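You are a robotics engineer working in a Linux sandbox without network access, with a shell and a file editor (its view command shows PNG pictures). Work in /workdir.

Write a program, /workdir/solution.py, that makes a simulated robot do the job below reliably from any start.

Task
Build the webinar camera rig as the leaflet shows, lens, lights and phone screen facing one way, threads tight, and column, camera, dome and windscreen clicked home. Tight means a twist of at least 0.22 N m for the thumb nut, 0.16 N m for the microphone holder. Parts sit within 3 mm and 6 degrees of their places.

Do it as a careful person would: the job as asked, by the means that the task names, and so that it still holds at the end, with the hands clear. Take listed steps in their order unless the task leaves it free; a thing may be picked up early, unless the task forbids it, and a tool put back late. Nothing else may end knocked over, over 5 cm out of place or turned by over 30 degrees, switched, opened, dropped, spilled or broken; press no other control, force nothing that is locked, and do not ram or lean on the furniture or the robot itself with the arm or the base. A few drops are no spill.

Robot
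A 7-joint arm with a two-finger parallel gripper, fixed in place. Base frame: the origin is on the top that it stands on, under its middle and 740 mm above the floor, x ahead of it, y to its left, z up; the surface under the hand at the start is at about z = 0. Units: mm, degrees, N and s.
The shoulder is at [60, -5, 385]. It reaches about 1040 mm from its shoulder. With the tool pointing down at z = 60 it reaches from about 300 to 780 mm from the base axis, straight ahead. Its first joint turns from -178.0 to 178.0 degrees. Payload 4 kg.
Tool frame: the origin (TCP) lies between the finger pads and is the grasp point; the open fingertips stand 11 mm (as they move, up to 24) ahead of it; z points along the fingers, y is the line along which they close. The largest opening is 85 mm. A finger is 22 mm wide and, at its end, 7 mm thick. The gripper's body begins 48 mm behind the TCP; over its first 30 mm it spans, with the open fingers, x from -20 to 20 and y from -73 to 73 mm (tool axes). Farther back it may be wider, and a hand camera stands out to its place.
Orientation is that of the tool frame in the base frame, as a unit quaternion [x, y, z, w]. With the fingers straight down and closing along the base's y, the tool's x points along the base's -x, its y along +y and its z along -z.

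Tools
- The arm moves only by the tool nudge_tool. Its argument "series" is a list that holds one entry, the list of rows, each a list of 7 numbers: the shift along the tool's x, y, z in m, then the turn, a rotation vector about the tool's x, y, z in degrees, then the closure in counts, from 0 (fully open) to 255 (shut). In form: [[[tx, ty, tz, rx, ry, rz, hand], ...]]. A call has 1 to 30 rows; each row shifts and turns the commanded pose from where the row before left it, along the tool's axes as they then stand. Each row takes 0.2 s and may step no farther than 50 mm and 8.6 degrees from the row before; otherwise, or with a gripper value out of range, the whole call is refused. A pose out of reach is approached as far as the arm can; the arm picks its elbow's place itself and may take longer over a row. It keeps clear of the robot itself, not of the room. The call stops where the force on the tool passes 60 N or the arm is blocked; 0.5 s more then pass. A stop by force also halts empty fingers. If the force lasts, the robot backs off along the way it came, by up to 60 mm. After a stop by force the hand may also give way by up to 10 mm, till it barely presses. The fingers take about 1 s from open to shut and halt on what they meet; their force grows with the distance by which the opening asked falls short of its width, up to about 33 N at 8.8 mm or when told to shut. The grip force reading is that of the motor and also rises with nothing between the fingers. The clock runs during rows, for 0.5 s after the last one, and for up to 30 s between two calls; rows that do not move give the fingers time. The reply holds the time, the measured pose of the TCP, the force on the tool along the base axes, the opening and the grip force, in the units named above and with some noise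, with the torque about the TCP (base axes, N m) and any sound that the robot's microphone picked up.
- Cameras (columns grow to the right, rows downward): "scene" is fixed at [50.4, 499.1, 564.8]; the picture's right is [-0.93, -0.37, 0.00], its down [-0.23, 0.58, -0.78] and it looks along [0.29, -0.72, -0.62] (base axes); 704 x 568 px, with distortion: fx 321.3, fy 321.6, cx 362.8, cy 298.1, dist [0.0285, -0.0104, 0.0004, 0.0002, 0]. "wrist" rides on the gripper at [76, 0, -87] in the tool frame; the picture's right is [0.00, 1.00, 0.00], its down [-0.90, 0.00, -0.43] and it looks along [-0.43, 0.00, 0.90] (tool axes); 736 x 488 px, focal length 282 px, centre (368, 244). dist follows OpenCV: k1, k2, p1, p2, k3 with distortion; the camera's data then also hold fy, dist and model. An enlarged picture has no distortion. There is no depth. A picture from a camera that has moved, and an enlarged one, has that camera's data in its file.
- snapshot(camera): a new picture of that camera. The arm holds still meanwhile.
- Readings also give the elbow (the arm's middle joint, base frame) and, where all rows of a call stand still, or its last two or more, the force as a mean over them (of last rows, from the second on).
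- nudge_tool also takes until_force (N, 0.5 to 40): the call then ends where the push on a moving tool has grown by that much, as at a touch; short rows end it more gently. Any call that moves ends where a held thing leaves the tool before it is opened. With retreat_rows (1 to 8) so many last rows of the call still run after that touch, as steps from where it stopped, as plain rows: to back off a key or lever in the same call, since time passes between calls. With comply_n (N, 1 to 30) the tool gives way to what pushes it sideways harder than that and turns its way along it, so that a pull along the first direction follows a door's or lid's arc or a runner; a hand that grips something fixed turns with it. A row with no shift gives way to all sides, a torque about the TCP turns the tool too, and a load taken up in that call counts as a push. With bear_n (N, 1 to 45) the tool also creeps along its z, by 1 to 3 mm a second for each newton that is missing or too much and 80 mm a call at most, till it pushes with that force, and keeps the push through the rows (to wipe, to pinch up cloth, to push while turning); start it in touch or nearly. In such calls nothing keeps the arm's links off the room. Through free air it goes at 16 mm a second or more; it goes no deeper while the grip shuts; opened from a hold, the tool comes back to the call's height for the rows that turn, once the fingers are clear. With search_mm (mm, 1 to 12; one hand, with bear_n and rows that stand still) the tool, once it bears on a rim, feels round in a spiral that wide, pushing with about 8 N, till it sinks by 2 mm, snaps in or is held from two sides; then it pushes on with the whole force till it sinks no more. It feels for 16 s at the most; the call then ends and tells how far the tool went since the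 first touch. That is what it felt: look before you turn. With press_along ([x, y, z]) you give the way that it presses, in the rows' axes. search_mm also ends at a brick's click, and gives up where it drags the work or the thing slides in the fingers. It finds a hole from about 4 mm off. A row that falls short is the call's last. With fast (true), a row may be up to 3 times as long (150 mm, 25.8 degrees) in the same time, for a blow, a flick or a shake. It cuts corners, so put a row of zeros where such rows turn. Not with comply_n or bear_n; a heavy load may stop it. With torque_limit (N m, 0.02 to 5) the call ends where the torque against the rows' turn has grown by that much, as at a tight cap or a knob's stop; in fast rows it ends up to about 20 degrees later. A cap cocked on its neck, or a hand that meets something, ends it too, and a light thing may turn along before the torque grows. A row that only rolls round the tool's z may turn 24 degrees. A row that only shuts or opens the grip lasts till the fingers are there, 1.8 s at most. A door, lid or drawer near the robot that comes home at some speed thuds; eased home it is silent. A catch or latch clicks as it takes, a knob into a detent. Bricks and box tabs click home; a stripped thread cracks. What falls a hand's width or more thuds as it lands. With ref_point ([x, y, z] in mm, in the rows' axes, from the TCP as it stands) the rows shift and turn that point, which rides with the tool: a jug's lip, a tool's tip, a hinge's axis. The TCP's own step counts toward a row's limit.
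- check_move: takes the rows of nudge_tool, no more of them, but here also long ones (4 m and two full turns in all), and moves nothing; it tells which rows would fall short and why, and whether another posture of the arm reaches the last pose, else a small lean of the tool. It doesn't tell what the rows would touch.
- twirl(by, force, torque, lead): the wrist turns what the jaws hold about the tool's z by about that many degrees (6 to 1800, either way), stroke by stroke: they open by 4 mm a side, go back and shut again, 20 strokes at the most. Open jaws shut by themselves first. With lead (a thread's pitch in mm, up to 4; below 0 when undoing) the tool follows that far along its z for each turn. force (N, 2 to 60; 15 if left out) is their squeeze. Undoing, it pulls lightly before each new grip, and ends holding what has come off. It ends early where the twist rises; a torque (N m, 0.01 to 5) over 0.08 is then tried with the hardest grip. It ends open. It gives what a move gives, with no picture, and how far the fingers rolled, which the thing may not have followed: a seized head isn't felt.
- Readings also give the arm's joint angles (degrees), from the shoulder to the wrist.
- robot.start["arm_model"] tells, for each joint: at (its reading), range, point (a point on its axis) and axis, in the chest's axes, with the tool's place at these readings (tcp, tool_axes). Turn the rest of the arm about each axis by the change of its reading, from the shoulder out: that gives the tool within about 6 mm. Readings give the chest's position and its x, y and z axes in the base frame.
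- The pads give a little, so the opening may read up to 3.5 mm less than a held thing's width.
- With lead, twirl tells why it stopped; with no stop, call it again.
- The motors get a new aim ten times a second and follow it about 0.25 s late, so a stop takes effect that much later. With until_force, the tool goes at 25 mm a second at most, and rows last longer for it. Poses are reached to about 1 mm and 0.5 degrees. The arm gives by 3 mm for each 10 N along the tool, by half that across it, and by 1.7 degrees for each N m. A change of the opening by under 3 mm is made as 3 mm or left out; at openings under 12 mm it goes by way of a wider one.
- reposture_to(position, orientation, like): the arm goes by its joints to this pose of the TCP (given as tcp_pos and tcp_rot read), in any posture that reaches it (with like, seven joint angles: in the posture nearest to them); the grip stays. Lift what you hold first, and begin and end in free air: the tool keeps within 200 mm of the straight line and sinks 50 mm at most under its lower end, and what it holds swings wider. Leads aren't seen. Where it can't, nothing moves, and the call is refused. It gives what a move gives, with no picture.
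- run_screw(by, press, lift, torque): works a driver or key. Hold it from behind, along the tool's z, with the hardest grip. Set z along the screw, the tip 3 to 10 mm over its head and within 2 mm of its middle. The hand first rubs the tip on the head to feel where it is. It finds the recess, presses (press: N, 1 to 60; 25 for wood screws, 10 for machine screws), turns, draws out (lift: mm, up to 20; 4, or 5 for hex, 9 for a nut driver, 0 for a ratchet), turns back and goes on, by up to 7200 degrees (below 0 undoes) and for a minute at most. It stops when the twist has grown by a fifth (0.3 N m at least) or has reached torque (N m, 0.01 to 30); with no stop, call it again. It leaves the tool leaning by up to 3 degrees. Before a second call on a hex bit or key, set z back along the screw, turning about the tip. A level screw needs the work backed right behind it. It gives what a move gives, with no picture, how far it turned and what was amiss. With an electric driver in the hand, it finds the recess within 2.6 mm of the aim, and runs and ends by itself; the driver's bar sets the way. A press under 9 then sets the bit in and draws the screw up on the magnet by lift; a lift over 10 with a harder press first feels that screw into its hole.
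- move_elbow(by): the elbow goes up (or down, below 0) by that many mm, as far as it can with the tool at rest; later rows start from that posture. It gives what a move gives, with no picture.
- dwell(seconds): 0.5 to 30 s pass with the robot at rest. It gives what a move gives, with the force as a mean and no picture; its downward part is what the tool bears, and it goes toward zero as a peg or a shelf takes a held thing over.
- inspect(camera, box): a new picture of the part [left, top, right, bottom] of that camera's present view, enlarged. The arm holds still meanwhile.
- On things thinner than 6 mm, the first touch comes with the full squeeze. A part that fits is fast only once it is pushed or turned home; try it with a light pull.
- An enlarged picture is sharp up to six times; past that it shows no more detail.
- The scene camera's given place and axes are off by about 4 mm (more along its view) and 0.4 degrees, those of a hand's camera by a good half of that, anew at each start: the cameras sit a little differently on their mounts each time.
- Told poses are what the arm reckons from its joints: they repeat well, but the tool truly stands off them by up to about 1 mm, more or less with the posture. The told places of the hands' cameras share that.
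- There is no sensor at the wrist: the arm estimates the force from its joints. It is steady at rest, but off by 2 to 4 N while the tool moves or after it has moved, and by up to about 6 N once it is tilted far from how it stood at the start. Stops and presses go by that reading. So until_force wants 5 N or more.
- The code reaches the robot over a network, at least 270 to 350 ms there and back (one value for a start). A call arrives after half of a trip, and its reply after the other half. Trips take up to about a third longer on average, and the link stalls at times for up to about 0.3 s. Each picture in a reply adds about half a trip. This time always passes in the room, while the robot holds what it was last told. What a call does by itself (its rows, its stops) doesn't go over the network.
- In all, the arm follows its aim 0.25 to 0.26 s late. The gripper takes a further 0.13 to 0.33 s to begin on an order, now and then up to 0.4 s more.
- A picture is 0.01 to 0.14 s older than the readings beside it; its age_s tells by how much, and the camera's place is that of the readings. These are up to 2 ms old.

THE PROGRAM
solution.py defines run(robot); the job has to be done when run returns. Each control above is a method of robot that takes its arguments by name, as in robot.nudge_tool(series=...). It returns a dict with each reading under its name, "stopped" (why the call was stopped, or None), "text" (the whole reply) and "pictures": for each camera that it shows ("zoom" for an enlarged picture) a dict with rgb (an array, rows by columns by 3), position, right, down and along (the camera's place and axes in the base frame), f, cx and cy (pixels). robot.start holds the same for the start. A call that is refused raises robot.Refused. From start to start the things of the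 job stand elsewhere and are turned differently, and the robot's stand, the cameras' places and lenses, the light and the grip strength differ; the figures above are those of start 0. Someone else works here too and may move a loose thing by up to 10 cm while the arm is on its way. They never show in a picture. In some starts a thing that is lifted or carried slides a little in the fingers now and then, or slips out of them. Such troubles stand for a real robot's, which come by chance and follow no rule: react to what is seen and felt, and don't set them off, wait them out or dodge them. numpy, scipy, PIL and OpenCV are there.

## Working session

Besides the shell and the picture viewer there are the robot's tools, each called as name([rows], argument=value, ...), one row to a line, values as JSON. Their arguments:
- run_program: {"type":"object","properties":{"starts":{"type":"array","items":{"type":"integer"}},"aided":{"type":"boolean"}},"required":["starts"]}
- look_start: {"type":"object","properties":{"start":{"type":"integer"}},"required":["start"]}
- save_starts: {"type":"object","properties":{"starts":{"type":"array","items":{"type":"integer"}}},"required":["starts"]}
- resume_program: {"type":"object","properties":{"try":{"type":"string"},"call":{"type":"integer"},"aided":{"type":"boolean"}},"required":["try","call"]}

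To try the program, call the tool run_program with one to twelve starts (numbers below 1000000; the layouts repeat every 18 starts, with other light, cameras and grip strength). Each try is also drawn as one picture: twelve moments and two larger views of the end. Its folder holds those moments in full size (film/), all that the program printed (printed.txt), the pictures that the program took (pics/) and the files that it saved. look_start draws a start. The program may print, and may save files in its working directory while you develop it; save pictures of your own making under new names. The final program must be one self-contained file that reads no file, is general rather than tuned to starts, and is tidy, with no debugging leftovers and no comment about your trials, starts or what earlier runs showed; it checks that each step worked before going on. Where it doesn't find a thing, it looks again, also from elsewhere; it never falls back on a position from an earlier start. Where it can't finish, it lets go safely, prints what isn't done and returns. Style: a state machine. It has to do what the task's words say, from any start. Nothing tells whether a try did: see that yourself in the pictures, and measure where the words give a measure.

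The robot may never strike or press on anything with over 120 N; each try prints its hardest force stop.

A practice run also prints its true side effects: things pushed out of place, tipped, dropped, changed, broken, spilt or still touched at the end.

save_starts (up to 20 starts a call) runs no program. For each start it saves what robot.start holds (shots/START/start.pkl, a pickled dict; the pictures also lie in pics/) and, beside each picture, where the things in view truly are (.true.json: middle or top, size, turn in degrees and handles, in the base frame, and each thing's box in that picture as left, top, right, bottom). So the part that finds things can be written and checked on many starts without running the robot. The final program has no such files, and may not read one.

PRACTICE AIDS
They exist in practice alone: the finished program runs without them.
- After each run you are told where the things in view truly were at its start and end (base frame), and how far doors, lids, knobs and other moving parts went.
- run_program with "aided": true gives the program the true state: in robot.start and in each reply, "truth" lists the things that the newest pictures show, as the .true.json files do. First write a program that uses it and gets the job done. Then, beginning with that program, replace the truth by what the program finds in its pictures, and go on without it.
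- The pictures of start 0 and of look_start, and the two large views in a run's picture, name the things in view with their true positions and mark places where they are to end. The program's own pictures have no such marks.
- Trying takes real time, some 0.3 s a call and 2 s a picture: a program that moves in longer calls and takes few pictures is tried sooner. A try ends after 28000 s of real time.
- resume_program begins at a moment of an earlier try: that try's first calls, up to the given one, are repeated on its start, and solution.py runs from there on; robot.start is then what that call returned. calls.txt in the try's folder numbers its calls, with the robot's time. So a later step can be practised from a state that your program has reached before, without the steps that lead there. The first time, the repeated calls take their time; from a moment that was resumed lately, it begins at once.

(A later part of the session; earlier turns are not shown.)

```bash
cd /workdir && cat src/k_bench.py src/m_steps.py
```

```text
# ------------------------------------------------------- what is known so far

KIT = ["crossbar", "phone", "diffuser", "diffuser", "washer", "holder", "nut", "windscreen", "dome", "cradle",
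       "camera", "light", "light", "column", "microphone"]
# Stretches of the desk in the board's frame: middle, half size, and the distance and number of looks they take.
ZONES = {"left": ((-290, 0), (200, 220), 480, 3), "middle": ((0, 0), (170, 220), 430, 2),
         "right": ((280, 0), (190, 220), 460, 3)}
USUAL_SIDE = {"phone": "right", "diffuser": "right", "light": "right", "cradle": "right"}
LEAFLET_PLACE = shift(0, 215)
UNSEEN = [(Shape(Box(940, 440, (0, 100), "any"), gap=30, skin_gap=30), np.eye(4)),
          (Shape(Box(70, 12, (0, 145), "any")), HOMES["phone"][0]),
          (Shape(Box(560, (0, 30), (0, 300), "any"), gap=20, skin_gap=20), LEAFLET_PLACE @ shift(0, -15) @ LEAFLET_LEAN)]
LEAFLET_AND_RIM = Shape(Box(444, (0, 2), (-10, 318), "paper"), gap=100, skin_gap=100)
AT_HOME = 0.3  # the least score of a part in the rack
GLIMPSED, SEEN = 0.37, 0.47  # the least agreement of a fit from afar and from near
OVER_ALL_PARTS = 170


class Thing:
    def __init__(self, kind):
        self.kind, self.pose, self.views, self.shunned = kind, None, [], collections.Counter()
        self.last_seen, self.searches = None, 0
        self.racked = self.offered = self.clicked = self.tight = False

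    @property
    def shape(self):
        return SHAPES[self.kind]

    @property
    def middle(self):
        return apply(self.pose, self.shape.middle)

    def frame(self, margin):
        return apply(self.pose, self.shape.box(margin))

    def doubt(self):
        """Has it looked at afresh before it is taken."""
        self.views, self.racked, self.offered = [], False, False

    def lose(self):
        self.pose, self.last_seen = None, self.middle

    def shun(self, move):
        """Makes the way of taking it that went wrong less likely next time."""
        self.shunned[move.index] += 5


class Bench:
    """Where the board and all things stand, and the ways of finding that out."""

    def __init__(self, arm):
        self.arm, self.board, self.cast = arm, None, None
        self.base, self.leaflet = Thing("base"), Thing("leaflet")
        self.parts = [Thing(kind) for kind in KIT]

    def standing(self, *but):
        things = [t for t in (self.base, self.leaflet, *self.parts) if t.pose is not None and t not in but]
        return [(RACK, self.board)] + [(t.shape, t.pose) for t in things]

    def room(self, *but):
        return Room(self.board, self.standing(*but))

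    def relief(self, thing, level):
        """The relief of all else that reaches down to some height."""
        others = self.standing(self.leaflet, thing)
        return Relief(self.board, [(shape, T) for shape, T in others if apply(T, shape.box())[:, 2].min() < level])

    def evidence(self, views, point):
        return [Evidence(v, mat_grey(v, self.board, self.cast), np.linalg.norm(v.eye - point)) for v in views]

    def go_and_look(self, room, points, distance, earlier=(), tiles=1):
        """A picture of the points from a side that is unlike the earlier ones."""
        floor = OVER_ALL_PARTS if any(t.pose is None for t in self.parts) else 0
        for farther, steepest in ((1, 50), (1.3, 65), (1.7, 65)):
            tools = choose_vantage(self.arm, room, points, farther * distance, [v.eye for v in earlier], steepest)
            for tool in itertools.islice(tools, 5):
                if self.arm.travel(tool, room, floor=floor):
                    return self.arm.photograph(points, tiles)
        raise NoWay("no place to look from")

    def look_over(self, zone, room):
        middle, half, distance, count = ZONES[zone]
        points, views = apply(self.board, np.r_[middle, 25] + CORNERS * np.r_[half, 25] * (0.88, 0.88, 1)), []
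        for _ in range(count):
            views.append(self.go_and_look(room, points, distance, views, tiles=2))
        return views

    def scene(self):
        return straightened(self.arm.call("snapshot", camera="scene")["pictures"]["scene"])

    def place_board(self):
        """Finds the board roughly, from where the hand is and if need be from around there."""
        arm, pictures = self.arm, self.arm.robot.start["pictures"]
        views, start = [straightened(pictures["scene"]), View(pictures["wrist"], arm.tool, arm.opening, arm.mount)], arm.tool
        for swivel in (25, -25, None):
            self.board, merit = find_board(views)
            if merit > 1.2:
                return
            if swivel:
                arm.straight(turn(Z, swivel) @ moved(start, 60 * Z))
                views = [self.scene(), arm.photograph()]
        raise Trouble("the board isn't to be seen")

    def survey(self):
        self.place_board()
        arm, unseen = self.arm, Room(self.board, [(shape, self.board @ T) for shape, T in UNSEEN])
        order = sorted(ZONES, key=lambda z: ZONES[z][0][0], reverse=apply(inverse(self.board), arm.tool[:3, 3])[0] > 0)
        seen, wide = {}, []
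        for zone in order:
            seen[zone] = self.look_over(zone, unseen)
            wide.append(self.scene())
            if zone == "middle":
                wide.append(self.go_and_look(unseen, apply(self.board @ LEAFLET_PLACE, CORNERS * (330, 90, 120) + (0, 50, 120)), 480))
        self.take_stock(seen, wide)
        if any(t.pose is None for t in self.parts):
            self.look_everywhere()

    def take_stock(self, seen, wide):
        views = sum(seen.values(), [])
        self.arm.mount.set(rough_mount(views))
        self.board = calibrate(views, find_board(views[::2], self.board)[0], LANDMARKS)
        greys = np.array([mat_grey(v, self.board, None) for v in views])
        self.cast = np.median(greys - greys.mean(1, keepdims=True), 0)
        self.base.pose = self.board @ BASE_ON_BOARD
        place = self.board @ LEAFLET_PLACE
        rough = find_leaflet(self.evidence(wide, place[:3, 3]), place, 150)[0]
        self.leaflet.pose = refine(self.leaflet.shape, rough, views + wide, (12, 8, 5, 3), leeway([15, 15, 4], [2, 2, 5]))
        self.identify({side: seen[side] + seen["middle"] for side in ("left", "right")})

    def follow_leaflet(self):
        shape, before = self.leaflet.shape, self.leaflet.pose
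        evidence = self.evidence([self.scene()], self.leaflet.middle)
        T, merit = find_leaflet(evidence, before @ inverse(LEAFLET_LEAN), 105)
        far = np.linalg.norm(apply(T, shape.box()) - self.leaflet.frame(0), axis=1).max() > 25
        if far and merit > max(0.8, scores(shape, before[None], evidence, 6)[0] + 0.25):
            self.leaflet.pose = T

    def identify(self, seen):
        """Looks for every missing part in the views of the board's sides, on its usual side first."""
        evidence = {side: self.evidence(views, apply(self.board, (*ZONES[side][0], 20))) for side, views in seen.items()}
        for usual, thing, side in itertools.product((True, False), self.parts, seen):
            if thing.pose is None and usual == (USUAL_SIDE.get(thing.kind, "left") == side):
                xs = np.sign(ZONES[side][0][0]) * np.arange(-20, 520, 6)
                spots = apply(self.board, list(itertools.product(xs, range(-220, 240, 6), [0])))
                if thing.last_seen is not None and thing.searches % 2:
                    spots = spots[np.linalg.norm((spots - thing.last_seen)[:, :2], axis=1) > 30]
                self.seek(thing, evidence[side], spots)

    def explain(self, evidence, *but):
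        for e in evidence:
            e.forget()
            for shape, T in [(MAT, self.board), (STAND, np.eye(4)), (LEAFLET_AND_RIM, self.leaflet.pose), *self.standing(*but)]:
                flat = shape in (MAT, self.base.shape) or (shape is SHAPES["crossbar"] and T[2, 3] > 100)
                e.explain(shape, T, filled=not flat)

    def seek(self, thing, evidence, spots):
        """Looks for a part where the kit keeps it, then on all the spots."""
        self.explain(evidence, thing)
        shape, taken = thing.shape, [t.middle for t in (self.base, *self.parts) if t.pose is not None]
        homes = [T for T in self.board @ np.reshape(HOMES.get(thing.kind, []), (-1, 4, 4))
                 if np.linalg.norm(apply(T, shape.middle) - taken, axis=1).min() > 15]
        if thing.kind in RACKED and homes:
            merits = scores(shape, np.array(homes), evidence, 1.5)
            if merits.max() > AT_HOME:
                thing.pose, thing.merit, thing.racked = homes[merits.argmax()], merits.max(), True
                return
        behind = apply(inverse(self.leaflet.pose @ inverse(LEAFLET_LEAN)), spots)
        spots = spots[((np.abs(behind[:, 0]) > 210) | (behind[:, 1] < 0)) & (STAND.body.distance(spots * (1, 1, 0) + Z) > 5)]
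        levels = [40] + [400] * any(t.pose is not None and t.pose[2, 3] > 100 for t in self.parts)
        T, thing.merit = max((search(thing.kind, evidence, self.relief(thing, level), spots, homes, self.standing(thing))
                              for level in levels), key=lambda found: found[1])
        for e in evidence:
            e.forget()
        if thing.merit > GLIMPSED:
            thing.pose = T

    def examine(self, thing):
        """Looks at a loose part from two or three sides and fits it afresh; it counts as lost if it isn't there."""
        room, guess, frame, views = self.room(), thing.pose, thing.frame(22), []
        relief, middle = self.relief(thing, max(thing.middle[2], 40)), thing.middle
        spots = middle + np.array(list(itertools.product(range(-20, 21, 4), range(-20, 21, 4), [0])))
        try:
            while len(views) < 3:
                views.append(self.go_and_look(room, frame, 190 + thing.shape.radius, views))
                if len(views) > 1:
                    evidence = self.evidence(views, middle)
                    self.explain(evidence, thing)
                    T, thing.merit = search(thing.kind, evidence, relief, spots, [guess], self.standing(thing))
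                    if not GLIMPSED < thing.merit < SEEN + 0.08:
                        break
            if thing.merit > SEEN:
                thing.pose, thing.views = T, views
        finally:
            if not thing.views:
                thing.lose()

    def confirm(self, thing, view):
        """Whether a new view shows the part where it was; its pose gains from that view."""
        others = self.standing(thing)
        T = refine(thing.shape, thing.pose, [view], (3, 2, 1), leeway(1.5, 3), blockers=others)
        thing.merit = agreement(thing.shape, T, [view], others)
        if thing.merit < GLIMPSED or np.linalg.norm(apply(T, thing.shape.middle) - thing.middle) > 4:
            return False
        thing.views = thing.views[-2:] + [view]
        thing.pose = refine(thing.shape, T, thing.views + [view], (1.5, 1, 0.7), leeway(1, 2), thing.pose, others)
        return True

    def track(self, things, view, point, *blockers):
        """Shifts things that hang together to where a view shows them round a point."""
        group = Group([(t.shape, t.pose) for t in things], point, 60)
        change = refine(group, np.eye(4), [view], (2.5, 1.5, 1, 0.7), leeway([1, 1, 0.4], [0.15, 0.15, 0.3]), blockers=blockers)
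        for thing in things:
            thing.pose = change @ thing.pose

    def look_at_seat(self, thing, seat, depth):
        """Fits a part that should be on its seat, or stuck on the way there; tells whether it is to be seen there."""
        views = [self.arm.photograph(thing.frame(12), tiles=2)]
        starts = [seat, thing.pose] + [moved(seat, h * Z) for h in np.arange(4, depth + 3, 4)]
        for _ in range(2):
            views.append(self.go_and_look(self.room(), thing.frame(14), 170 + thing.shape.radius, views, tiles=2))
            T, merit = best_fit(thing.shape, starts, views, leeway([1.5, 1.5, 3], 3), self.standing(thing), np.zeros(3), 0.02)
            thing.merit = merit
            if merit > SEEN:
                thing.pose, thing.views = T, views
                return True
        return False

    def settle(self, thing, seat):
        """Fits a seated part once more, now that its height is known."""
        thing.pose = refine(thing.shape, thing.pose, thing.views, (1, 0.7), leeway([0.7, 0.7, 0.15], [0.5, 0.5, 2]), seat,
                            self.standing(thing), np.zeros(3))
        thing.doubt()

    def look_everywhere(self):
        room = self.room()
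        seen = {zone: self.look_over(zone, room) for zone in ZONES}
        self.identify({side: seen[side] + seen["middle"] for side in ("left", "right")})

    def look_for(self, thing):
        """Looks for a missing part round the place where it was last known, then all over the board."""
        thing.searches += 1
        self.follow_leaflet()
        if thing.last_seen is not None and thing.searches % 3:
            room, near, views = self.room(), np.r_[thing.last_seen[:2], 20], []
            for _ in range(3):
                views.append(self.go_and_look(room, near + CORNERS * (120, 120, 20), 380, views, tiles=2))
            spots = near + np.array(list(itertools.product(range(-135, 136, 5), range(-135, 136, 5), [0])))
            self.seek(thing, self.evidence(views, near), spots)
        if thing.pose is None:
            self.look_everywhere()
# ------------------------------------------------------ the leaflet's steps

class Step:
    """A part goes on another at a place in that one's frame, the last `depth` mm of its way down in contact.

    When it is in, but not yet clicked, screwed or let go, it stands `rest` mm over its place.
    """

    def __init__(self, name, kind, on, place, depth, rest=0, click=False, twist=None):
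        self.name, self.kind, self.on, self.place = name, kind, on, shift(*place)
        self.depth, self.rest, self.click, self.twist = depth, rest, click, twist


STEPS = [
    Step("microphone holder", "holder", "base", (-85, -40, 16), 11, 4, twist=0.16),
    Step("column", "column", "base", (0, 45, 8), 28, 2, click=True),
    Step("crossbar", "crossbar", "column", (0, 0, 124), 31),
    Step("washer", "washer", "column", (0, 0, 134), 21, 7),
    Step("thumb nut", "nut", "column", (0, 0, 139), 16, 6.5, twist=0.22),
    Step("camera", "camera", "crossbar", (0, -58, 1), 9, 2, click=True),
    Step("dome", "dome", "camera", (0, 0, 49), 7, 1.5, click=True),
    Step("left light", "light", "crossbar", (-115, 0, 1), 17),
    Step("right light", "light", "crossbar", (115, 0, 1), 17),
    Step("left diffuser", "diffuser", "left light", (0, -5, 23), 50),
    Step("right diffuser", "diffuser", "right light", (0, -5, 23), 50),
    Step("cradle", "cradle", "base", (80, -40, 8), 8),
    Step("microphone", "microphone", "microphone holder", (0, 0, 16), 24),
    Step("phone", "phone", "cradle", (0, 0, 6), 28),
    Step("windscreen", "windscreen", "microphone", (0, 0, 62), 26, 2, click=True),
]
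THREAD_PITCH = 1.25
CLICK_PUSH, PLAIN_PUSH = 32, 9
```

```bash
cd /workdir && cat src/l_grasps.py
```

```text
# ------------------------------------------------------------------ grasps

class Pinch:
    """Two opposite faces of a part on which the pads can close: a box that they span, and the axis between them."""

    def __init__(self, axis, x, y, z, cost=0.0):
        box = Box(x, y, z)
        self.axis, self.cost = np.eye(3)[axis], cost
        self.width, self.centre = (box.high - box.low)[axis], (box.high + box.low) / 2
        spans = [[0] if k == axis else spread(-s / 2, s / 2, np.clip(s / 16, 1, 2.5)) for k, s in enumerate(box.high - box.low)]
        self.patch, self.size = np.array(list(itertools.product(*spans))), box.high - box.low
        self.first = X if axis == 2 else -Z

    def askew(self):
        """The same faces met at a slant, which is good enough to bring a part nearer."""
        for about, degrees in itertools.product((self.first, np.cross(self.first, self.axis)), (-30, -15, 15, 30)):
            other, rot = copy.copy(self), turn(about, degrees)[:3, :3]
            other.axis, other.first, other.cost = rot @ self.axis, rot @ self.first, self.cost + abs(degrees) / 8
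            other.width = np.abs(other.axis) @ np.minimum(self.size, self.width * 1.2)
            if other.width < FULL_OPENING - 8:
                yield other


# For each kind: its weight in grams, the turns about z that leave it the same, and its pinches.
HANDLING = {
    "holder": (30, 15, [Pinch(1, 2, 33.4, (0, 40)), Pinch(2, 22, 22, (0, 40), 2)]),
    "column": (140, 90, [Pinch(1, 20, 20, (40, 120))]),
    "crossbar": (130, 360, [Pinch(0, 40, (-75, -15), (0, 10)), Pinch(1, (20, 75), 30, (0, 10)), Pinch(1, (-75, -20), 30, (0, 10))]),
    "washer": (5, 15, [Pinch(1, 2, 28, (0, 5)), Pinch(2, 19, 19, (0, 5), 2)]),
    "nut": (15, 15, [Pinch(1, 2, 33.4, (4, 18)), Pinch(2, 13, 13, (0, 18), 2)]),
    "camera": (80, 360, [Pinch(0, 58, 28, (12, 46)), Pinch(1, 18, (-32, 17), (20, 38), 2),
                         Pinch(2, (8, 26), 28, (9, 49), 2), Pinch(2, (-26, -8), 28, (9, 49), 2)]),
    "dome": (5, 15, [Pinch(1, 2, 17.8, (0, 18)), Pinch(2, 7, 7, (0, 23), 1.5)]),
    "light": (80, 360, [Pinch(0, 74, 24, (17, 73)), Pinch(1, 36, (-2, 12), (25, 73)), Pinch(2, (7, 37), 24, (17, 73), 1),
                        Pinch(2, (-37, -7), 24, (17, 73), 1), Pinch(0, 10, 10, (0, 17), 3)]),
    "diffuser": (20, 180, [Pinch(1, 40, 4.2, (0, 66)), Pinch(0, 61.8, 4.2, (0, 66), 6)]),
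    "cradle": (50, 180, [Pinch(1, 60, 24, (0, 34)), Pinch(0, 78, 24, (0, 34), 1), Pinch(2, 60, 24, (0, 34), 1)]),
    "microphone": (70, 15, [Pinch(1, 2, 22, (0, 61)), Pinch(1, 2, 19, (61, 85), 0.5)]),
    "phone": (100, 360, [Pinch(1, 40, 9, (50, 134)), Pinch(0, 66, 9, (40, 134), 2)]),
    "windscreen": (5, 15, [Pinch(1, 2, 36, (0, 28)), Pinch(2, 8, 8, (0, 41), 4)]),
}
SLACKS = ((7.0, 0.0), (3.0, 1.5))  # room between a pad and the part before closing, and what that costs
STAND_OFF, LIFT, HOVER, REST_RISE, RELEASE = 55.0, 30.0, 7.0, 12.0, 3.5
BACK = shift(z=-STAND_OFF)


class Reach:
    """All grasps of a pinch from one direction; they differ in where the pads lie on the faces."""

    def __init__(self, kind, pinch, along, closing):
        shape, self.width = SHAPES[kind], pinch.width
        self.frame = pose(np.column_stack([np.cross(closing, along), closing, along]), pinch.centre)
        patch, tip = (pinch.patch @ self.frame[:3, :3])[:, ::2], fingertip(pinch.width)
        heart, axis = apply(inverse(self.frame), [shape.skin.mean(0), (0, 0, pinch.centre[2])])[:, ::2]
        low, high = patch.min(0) + (-6, 2 - tip), patch.max(0) + (6, 22 - tip)
        step = np.clip(np.sqrt(np.prod(high - low) / 170), 1.5, 5)
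        spots = np.array(list(itertools.product(*(step * np.arange(a // step, b // step + 1) for a, b in zip(low, high)))))
        on_pad = patch - spots[:, None]
        touch = (np.abs(on_pad[..., 0]) < 10) & (on_pad[..., 1] < tip - 1) & (on_pad[..., 1] > tip - 35)
        count = np.maximum(touch.sum(1), 1)
        centre = np.einsum("np,npk->nk", touch, on_pad) / count[:, None]
        extent = np.sqrt(np.sum(touch * np.sum((on_pad - centre[:, None]) ** 2, -1), 1) / count) + 0.01
        across = self.frame[2, [2, 0]] * (1, -1)
        lever = HANDLING[kind][0] * np.linalg.norm(spots + centre - heart, axis=1) + 150 * np.abs((spots + centre - axis) @ across)
        cost = pinch.cost + (8 + lever / 200) / extent + np.square(centre[:, 0] / 7)
        cost += np.square(np.maximum(7 + centre[:, 1] - tip, 0) / 4) + np.square(np.maximum(tip - centre[:, 1] - 15, 0) / 5)
        cost += 9 * np.square(np.maximum(1 - np.max(touch * (tip - on_pad[..., 1]), 1) / 9, 0))
        self.spots = spots
        gaps = self.gaps(apply(inverse(self.frame), shape.cloud), hand_boxes(self.width + 1, self.width + 14, sweep=40), 3)
        keep = (gaps > 0.2) & (cost < 20)
        self.spots, self.cost = spots[keep], cost[keep]

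    @property
    def offsets(self):
        return np.insert(self.spots, 1, 0, axis=1)

    def gaps(self, points, boxes, enough):
        """For each grasp, how far the hand stays from points that are given in this frame."""
        low, high = self.offsets.min(0), self.offsets.max(0)
        gaps = np.full(len(self.spots), float(enough))
        for middle, half in zip(*boxes):
            near = points[np.all(np.abs(points - middle - (low + high) / 2) < half + (high - low) / 2 + enough, 1)] - middle
            near = near[::len(near) // 700 + 1]
            if len(near):
                flat = np.maximum(*(np.abs(near[:, 2 * k] - self.spots[:, k, None]) - half[2 * k] for k in (0, 1)))
                gaps = np.minimum(gaps, np.maximum(flat, np.abs(near[:, 1]) - half[1]).min(1))
        return gaps


@functools.cache
def reaches(kind, askew):
    pinches = [other for pinch in HANDLING[kind][2] for other in (pinch.askew() if askew else [pinch])]
    found = [Reach(kind, pinch, turn(pinch.axis, degrees)[:3, :3] @ pinch.first, sign * pinch.axis)
             for pinch, degrees, sign in itertools.product(pinches, range(0, 360, 15), (1, -1))]
    return [reach for reach in found if len(reach.spots)]


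def spins(kind):
    return turn(Z, np.arange(0, 360, HANDLING[kind][1]))


def nearest_spin(kind, T, like):
    """The pose, turned in a way that leaves the part the same, that is most like another."""
    poses = T @ spins(kind)
    return poses[turn_between(poses, like).argmin()]


def misfit(shape, seat, T):
    """How far a pose is beside a seat and over it, and how far it is turned."""
    offset = (inverse(seat) @ T)[:3, 3]
    return np.linalg.norm(offset[:2]), offset[2], angle(seat[:3, 2], T[:3, 2]) if shape.round else turn_between(seat, T)


def squeezed(held, grasp):
    """The pose in the hand after the pads have turned and pushed the part square to them."""
    centre = apply(held, grasp[:3, 3])
    held = turned_about(held, centre, swing(held[:3, :3] @ grasp[:3, 1], Y))
    return moved(held, -centre[1] * Y)


def fit_held(shape, T, evidence, askew):
    """The pose of a held part, which may have slid or swung between the pads."""
    view, axes = evidence.view, evidence.view.tool[:3, :3]
    pads, closing = apply(view.tool, 10 * Z), axes[:, 1]
    down = unit(closing * closing[2] - Z + 0.05 * axes[:, 2])
    pivot, prior = apply(inverse(T), pads), leeway([0.6, 0.4, 0.6], [1.5, 2, 1.5], axes)
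    starts = [T] + [moved(T, mm * down) for mm in (3, 6, 10, -3)]
    starts += [turned_about(T, pads, np.radians(degrees) * closing) for degrees in (6, -6, 14, -14)]
    fit, merit = best_fit(shape, starts, [view], prior, pivot=pivot)
    if merit > SEEN and np.linalg.norm(apply(fit, pivot) - pads) > 1.3:
        sliding = leeway([0.5, 0.4, 6], [1.5, 6, 1.5], np.column_stack([np.cross(closing, down), closing, down]))
        fit = refine(shape, fit, [view], (1.5, 1, 0.7), sliding, T, pivot=pivot)
    if merit < SEEN + 0.1 or askew:
        freedom = np.diag([1.0] * 6 if askew else [1, 0.1, 1, 0.1, 1, 0.1]) @ np.kron(np.eye(2), axes.T)
        starts = np.array([turned_about(T, pads, np.radians(degrees) * closing) for degrees in range(-75, 76, 15)])
        starts = evolve(shape, starts, lambda tried, blur: scores(shape, tried, [evidence], blur), COARSE_TO_FINE, freedom)[0]
        fit = best_fit(shape, [fit, *starts], [view], prior, pivot=pivot, lead=0.12)[0]
    if shape.round:
        fit = pose(turned_about(T, T[:3, 3], swing(T[:3, 2], fit[:3, 2]))[:3, :3], fit[:3, 3])
    return fit


class Site:
    """What it costs to have the hand on a part at some pose, and a rise above it, for each of its grasps."""

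    def __init__(self, kind, T, rise, room, arm, slacks=SLACKS, askew=False):
        self.kind, self.T, self.rise, self.room, self.kin = kind, T, rise, room, arm.kin
        self.reaches, self.slacks, self.known = reaches(kind, askew), slacks, {}
        self.points = room.near(T[None, :3, 3], 480)
        self.poses = T @ spins(kind)
        frames = np.array([r.frame @ pose(None, r.offsets[r.cost.argmin()]) for r in self.reaches])
        tools = self.poses @ frames[:, None]
        tilt = angle(tools[..., :3, 2], -Z)
        self.rough = np.full(tilt.shape, np.inf)
        fits = tilt < 96
        fits[fits] = self.room.hand_gaps(moved(tools[fits], 18 * Z), hand_boxes(0, 0)) > 0
        if fits.any():
            self.rough[fits] = self.kin.postures(moved(tools[fits], -6 * tools[fits][:, :3, 2]))[1].min(1)
        self.leaning = np.square(tilt / 55)
        self.rough += self.leaning
        self.least = self.rough.min(1)

    def costs(self, index):
        """For each grasp of a reach: the cost, and the spin and slack that have it."""
        if index not in self.known:
            count = len(self.reaches[index].spots)
            best, choice = np.full(count, np.inf), np.zeros((count, 2))
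            for spin in np.argsort(self.rough[index]):
                if self.rough[index, spin] >= best.min() + 0.3:
                    break
                cost, slack = self.spin_costs(index, spin)
                choice[cost < best] = np.column_stack([np.full(count, spin), slack])[cost < best]
                best = np.minimum(best, cost)
            self.known[index] = best, choice
        return self.known[index]

    def bounds(self):
        """For each reach, the least that a grasp here can cost; exact for the better ones."""
        bounds, best = self.least + [reach.cost.min() for reach in self.reaches], np.inf
        for index in np.argsort(bounds):
            if bounds[index] >= best + 6:
                break
            bounds[index] = np.min(self.reaches[index].cost + self.costs(index)[0])
            best = min(best, bounds[index])
        return bounds

    def spin_costs(self, index, spin):
        reach = self.reaches[index]
        frame = self.poses[spin] @ reach.frame
        tools = frame @ pose(None, reach.offsets)
        points, up = apply(inverse(frame), self.points), frame[2, :3]
        ahead = np.abs(points - self.rise / 2 * up - reach.offsets.mean(0) - (22, 0, -180)) - self.rise / 2 * np.abs(up)
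        points = points[np.all(ahead < (92, 90, 215) + np.ptp(reach.offsets, axis=0) / 1.5, 1)]
        options = []
        for slack, extra in self.slacks:
            boxes = hand_boxes(reach.width, min(reach.width + 2 * slack, FULL_OPENING), sweep=STAND_OFF, padding=4)
            ground = self.room.hand_gaps(tools, boxes)
            gaps = reach.gaps(points, boxes, 8) if ground.max() > 1 else ground
            for share in (0.5, 1) if gaps.max() > 1 and up[2] > -0.99 else ():
                gaps = np.minimum(gaps, reach.gaps(points - share * self.rise * up, boxes, 8))
            cost = extra + 4 * np.square(1 - gaps / 8) + 2 * np.square(np.maximum(1 - ground / 4, 0))
            options.append(np.where(np.minimum(gaps, ground) > 1, cost, np.inf))
            if gaps.min() > 5 or ground.max() <= 1:
                break
        cost, slack = np.min(options, 0), np.array(self.slacks)[np.argmin(options, 0), 0]
        fits = np.flatnonzero(np.isfinite(cost))
        if len(fits):
            tools = tools[fits]
            postures, strains = self.kin.postures(np.concatenate([tools, moved(tools, (self.rise + 6) * Z), tools @ BACK]))
            strains = strains.reshape(3, len(fits), -1).max(0)
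            cost[fits] += strains.min(1) + self.leaning[index, spin]
            if self.room.arm_gap(self.kin.forward(postures[strains.min(1).argmin(), strains.min(0).argmin()])[1]) < 10:
                cost += 5
        return cost, slack


class Move:
    """One way to take a part at one site and bring it to another."""

    def __init__(self, cost, index, spot, start, end):
        reach = start.reaches[index]
        self.cost, self.index, self.width, self.final, self.askew = cost, index, reach.width, False, False
        self.grasp = reach.frame @ pose(None, reach.offsets[spot])
        (first, self.slack), (last, self.end_slack) = start.costs(index)[1][spot], end.costs(index)[1][spot]
        self.start_spin, self.end_spin = spins(start.kind)[[int(first), int(last)]]
        self.start, self.end = start.poses[int(first)], end.poses[int(last)]


def best_move(start, end, limit=36.0, shunned=None):
    """The cheapest move between two sites, or None; `shunned` adds costs to some reaches."""
    own = [r.cost + (shunned or {}).get(k, 0) for k, r in enumerate(start.reaches)]
    bounds, best = start.least + end.least + [cost.min() for cost in own], None
    for index in np.argsort(bounds):
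        if bounds[index] >= limit:
            break
        cost = own[index] + start.costs(index)[0]
        if cost.min() + end.least[index] < limit:
            cost = cost + end.costs(index)[0]
            if cost.min() < limit:
                limit, best = cost.min(), Move(cost.min(), index, cost.argmin(), start, end)
    return best


# For each kind, its directions that may point up when it is put down to be taken afresh.
RESTS = {"holder": [Z, X], "column": tilts(86.3), "crossbar": [Z], "washer": [Z], "nut": [Z, X], "camera": [Z, -Y, X, -X],
         "dome": [Z, X], "light": [Y, -Y, X, -X], "diffuser": [Y], "cradle": [Z, Y], "microphone": [Z, X],
         "phone": [Y, -Y], "windscreen": [Z, X]}


def rest_poses(shape, turns, relief, board):
    """For each of the turns, poses on level places that have room round them and lie within easy reach."""
    rough = (relief.high - relief.low > 1.5) | (relief.high > 26)
    flat, loose, low = (cv2.distanceTransform(np.uint8(mask), cv2.DIST_L2, 5) * relief.CELL
                        for mask in (~rough, relief.high < 26, relief.high < 60))
    spots = apply(board, list(itertools.product(range(-456, 441, 8), range(-136, 185, 8), [0])))
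    spots[:, 2] = relief.under(spots[None], relief.low)[0]
    handy = np.square((np.linalg.norm(spots[:, :2], axis=1) - 540) / 130) + 1.5 * (np.abs(spots[:, 2] - BOARD_TOP) > 2)
    handy += 4 * np.square(np.maximum(1 - relief.under(spots[None], low)[0] / 170, 0))
    for T in moved(turns, -apply(turns, shape.middle[None])[:, 0] * (1, 1, 0) - apply(turns, shape.edge).min(1) * Z):
        points = spots[:, None] + apply(T, shape.edge[::len(shape.edge) // 40 + 1])
        level, room = relief.under(points, flat), relief.under(points, loose)
        cost = handy + np.square(np.maximum(1 - level.min(1) / 25, 0)) + 8 * np.mean(np.square(np.maximum(1 - room / 50, 0)), 1)
        cost += 100 * ((level.min(1) < 5) | (np.abs(relief.under(points, relief.low) - spots[:, 2:]).max(1) > 1.5))
        for _ in range(2):
            if cost.min() < 100:
                yield moved(T, spots[cost.argmin()])
                cost += 100 * (np.linalg.norm(spots - spots[cost.argmin()], axis=1) < 110)


def best_relay(start, end, rests, limit, shunned):
    """The first move of the cheapest way with a rest; failing that, a move to the rest that is most upright."""
    def hindrance(rest):
        return 25 + angle(rest.T[:3, 2], Z) / 15

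    best = None
    bounds = [(np.min(start.bounds + rest.least), min(np.min(end.bounds + rest.least), hindrance(rest))) for rest in rests]
    for k in np.argsort(np.sum(bounds, 1))[:25] if rests else ():
        first = sum(bounds[k]) < limit and best_move(start, rests[k], limit - bounds[k][1], shunned)
        if first:
            second = best_move(rests[k], end, hindrance(rests[k]))
            first.total = first.cost + (second.cost if second else hindrance(rests[k]))
            if first.total < limit:
                limit, best = first.total, first
    return best


KEEP_FREE = Shape(Box(280, 180, (0, 90), "any"), gap=6, skin_gap=6)


class Planner:
    """Chooses the next move for a part that is to end on a seat, by way of a rest if need be.

    `coming` lists what will be built in before this part, as shapes and poses.
    """

    def __init__(self, arm, bench, part, step, seat, coming):
        self.arm, self.bench, self.part, self.step, self.goal, self.coming = arm, bench, part, step, seat, coming

    def room(self, later=False, *ignored):
        return Room(self.bench.board, self.bench.standing(self.part, *ignored) + later * self.coming)

    def start(self, room, askew=False):
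        return Site(self.part.kind, self.part.pose, LIFT, room, self.arm, askew=askew)

    def seat(self, room):
        step = self.step
        lowest = 0 if step.click else max(step.rest, 1)
        return Site(step.kind, moved(self.goal, lowest * Z), step.depth + HOVER - lowest, room, self.arm, ((RELEASE, 0),))

    def rest_poses(self, turns):
        bench = self.bench
        things = bench.standing(self.part) + [(KEEP_FREE, bench.base.pose)] * bool(self.coming) + self.coming
        return list(rest_poses(self.part.shape, turns, Relief(bench.board, things), bench.board))

    def rests(self, turns, room, askew=False):
        return [Site(self.part.kind, T, REST_RISE, room, self.arm, askew=askew) for T in self.rest_poses(turns)]

    def lying(self):
        return standings(RESTS[self.part.kind], 30, self.part.shape.round)

    def onward(self):
        room = self.room()
        start, end = self.start(room), self.seat(room)
        direct = best_move(start, end, shunned=self.part.shunned)
        if direct:
            direct.final = True
        if (direct and direct.cost < end.bounds.min() + 7) or np.isinf(start.bounds.min() + end.bounds.min()):
            return direct
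        rests = self.rests(self.lying(), room)
        return best_relay(start, end, rests, direct.cost - 3 if direct else 70, self.part.shunned) or direct

    def clear_away(self):
        """A move to a rest where the part is in nobody's way until its turn."""
        start, later = self.start(self.room()), self.room(later=True)
        if np.isfinite(start.bounds.min()):
            return best_relay(start, self.seat(later), self.rests(self.lying(), later), 70, self.part.shunned)

    def haul(self):
        """A move that brings a part, lying as it does, to where there is more room."""
        room, best = self.room(), None
        start = self.start(room, askew=True)
        for rest in self.rests(turn(Z, np.arange(-60, 61, 30)) @ pose(self.part.pose[:3, :3]), self.room(later=True), askew=True):
            best = best_move(start, rest, best.cost if best else 45) or best
        if best:
            best.askew = True
        return best

    def will_be_in_the_way(self):
        """Whether the part lies on the base, or where the rig will make it hard to take."""
        base = self.bench.base
        points = apply(inverse(base.pose) @ self.part.pose, self.part.shape.cloud)
        gap = np.max(np.abs(points[:, :2]) - base.shape.high[:2], 1).min()
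        if not 0 < gap < 70:
            return gap <= 0
        now, later = (self.start(self.room(later)).bounds.min() for later in (False, True))
        return later > now + 4

    def hindrance(self, others):
        """The one of the other parts that leaves the most room round this one or its seat, once it is gone."""
        def trouble(*ignored):
            room = self.room(False, *ignored)
            return sum(min(site.bounds.min(), 50) for site in (self.start(room), self.seat(room)))

        near = [t for t in others if min(np.linalg.norm(t.middle - p) for p in (self.part.middle, self.goal[:3, 3])) < 170]
        troubles = [trouble(t) for t in near]
        if near and min(troubles) < trouble() - 3:
            return near[np.argmin(troubles)]

    def placings(self, held, poses, slack, extra=0.0):
        """Those of the poses at which the hand has room with the part as it is held, the handiest first."""
        arm, room, tools = self.arm, self.room(), poses @ inverse(held)
        boxes = hand_boxes(round(arm.opening), min(round(arm.opening + 2 * slack), FULL_OPENING), sweep=STAND_OFF)
        drops = np.maximum(1 - room.hand_gaps(tools, boxes), 0)
        postures, costs = arm.kin.postures(moved(tools, drops[:, None] * Z))
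        costs = np.min(costs + np.abs(postures - arm.q).max(2) / 150, 1) + np.square(angle(tools[:, :3, 2], -Z) / 55)
        costs += drops / 2 + extra
        for k in np.argsort(costs)[:min(np.isfinite(costs).sum(), 60)]:
            if room.hand_gap(moved(tools[k], drops[k] * Z), boxes, 3) > 0.5:
                yield moved(poses[k], drops[k] * Z)

    def set_downs(self, held, slack):
        """Poses at which to be rid of the held part: where it lies firmly, or else with the fingers straight down."""
        firm = (np.reshape(self.rest_poses(self.lying()), (-1, 1, 4, 4)) @ spins(self.part.kind)).reshape(-1, 4, 4)
        anyhow = np.reshape(self.rest_poses(turn(Z, np.arange(0, 360, 45)) @ turn(Y, 180) @ pose(held[:3, :3])), (-1, 4, 4))
        return self.placings(held, np.concatenate([firm, anyhow]), slack, np.repeat([0, 6], [len(firm), len(anyhow)]))
```

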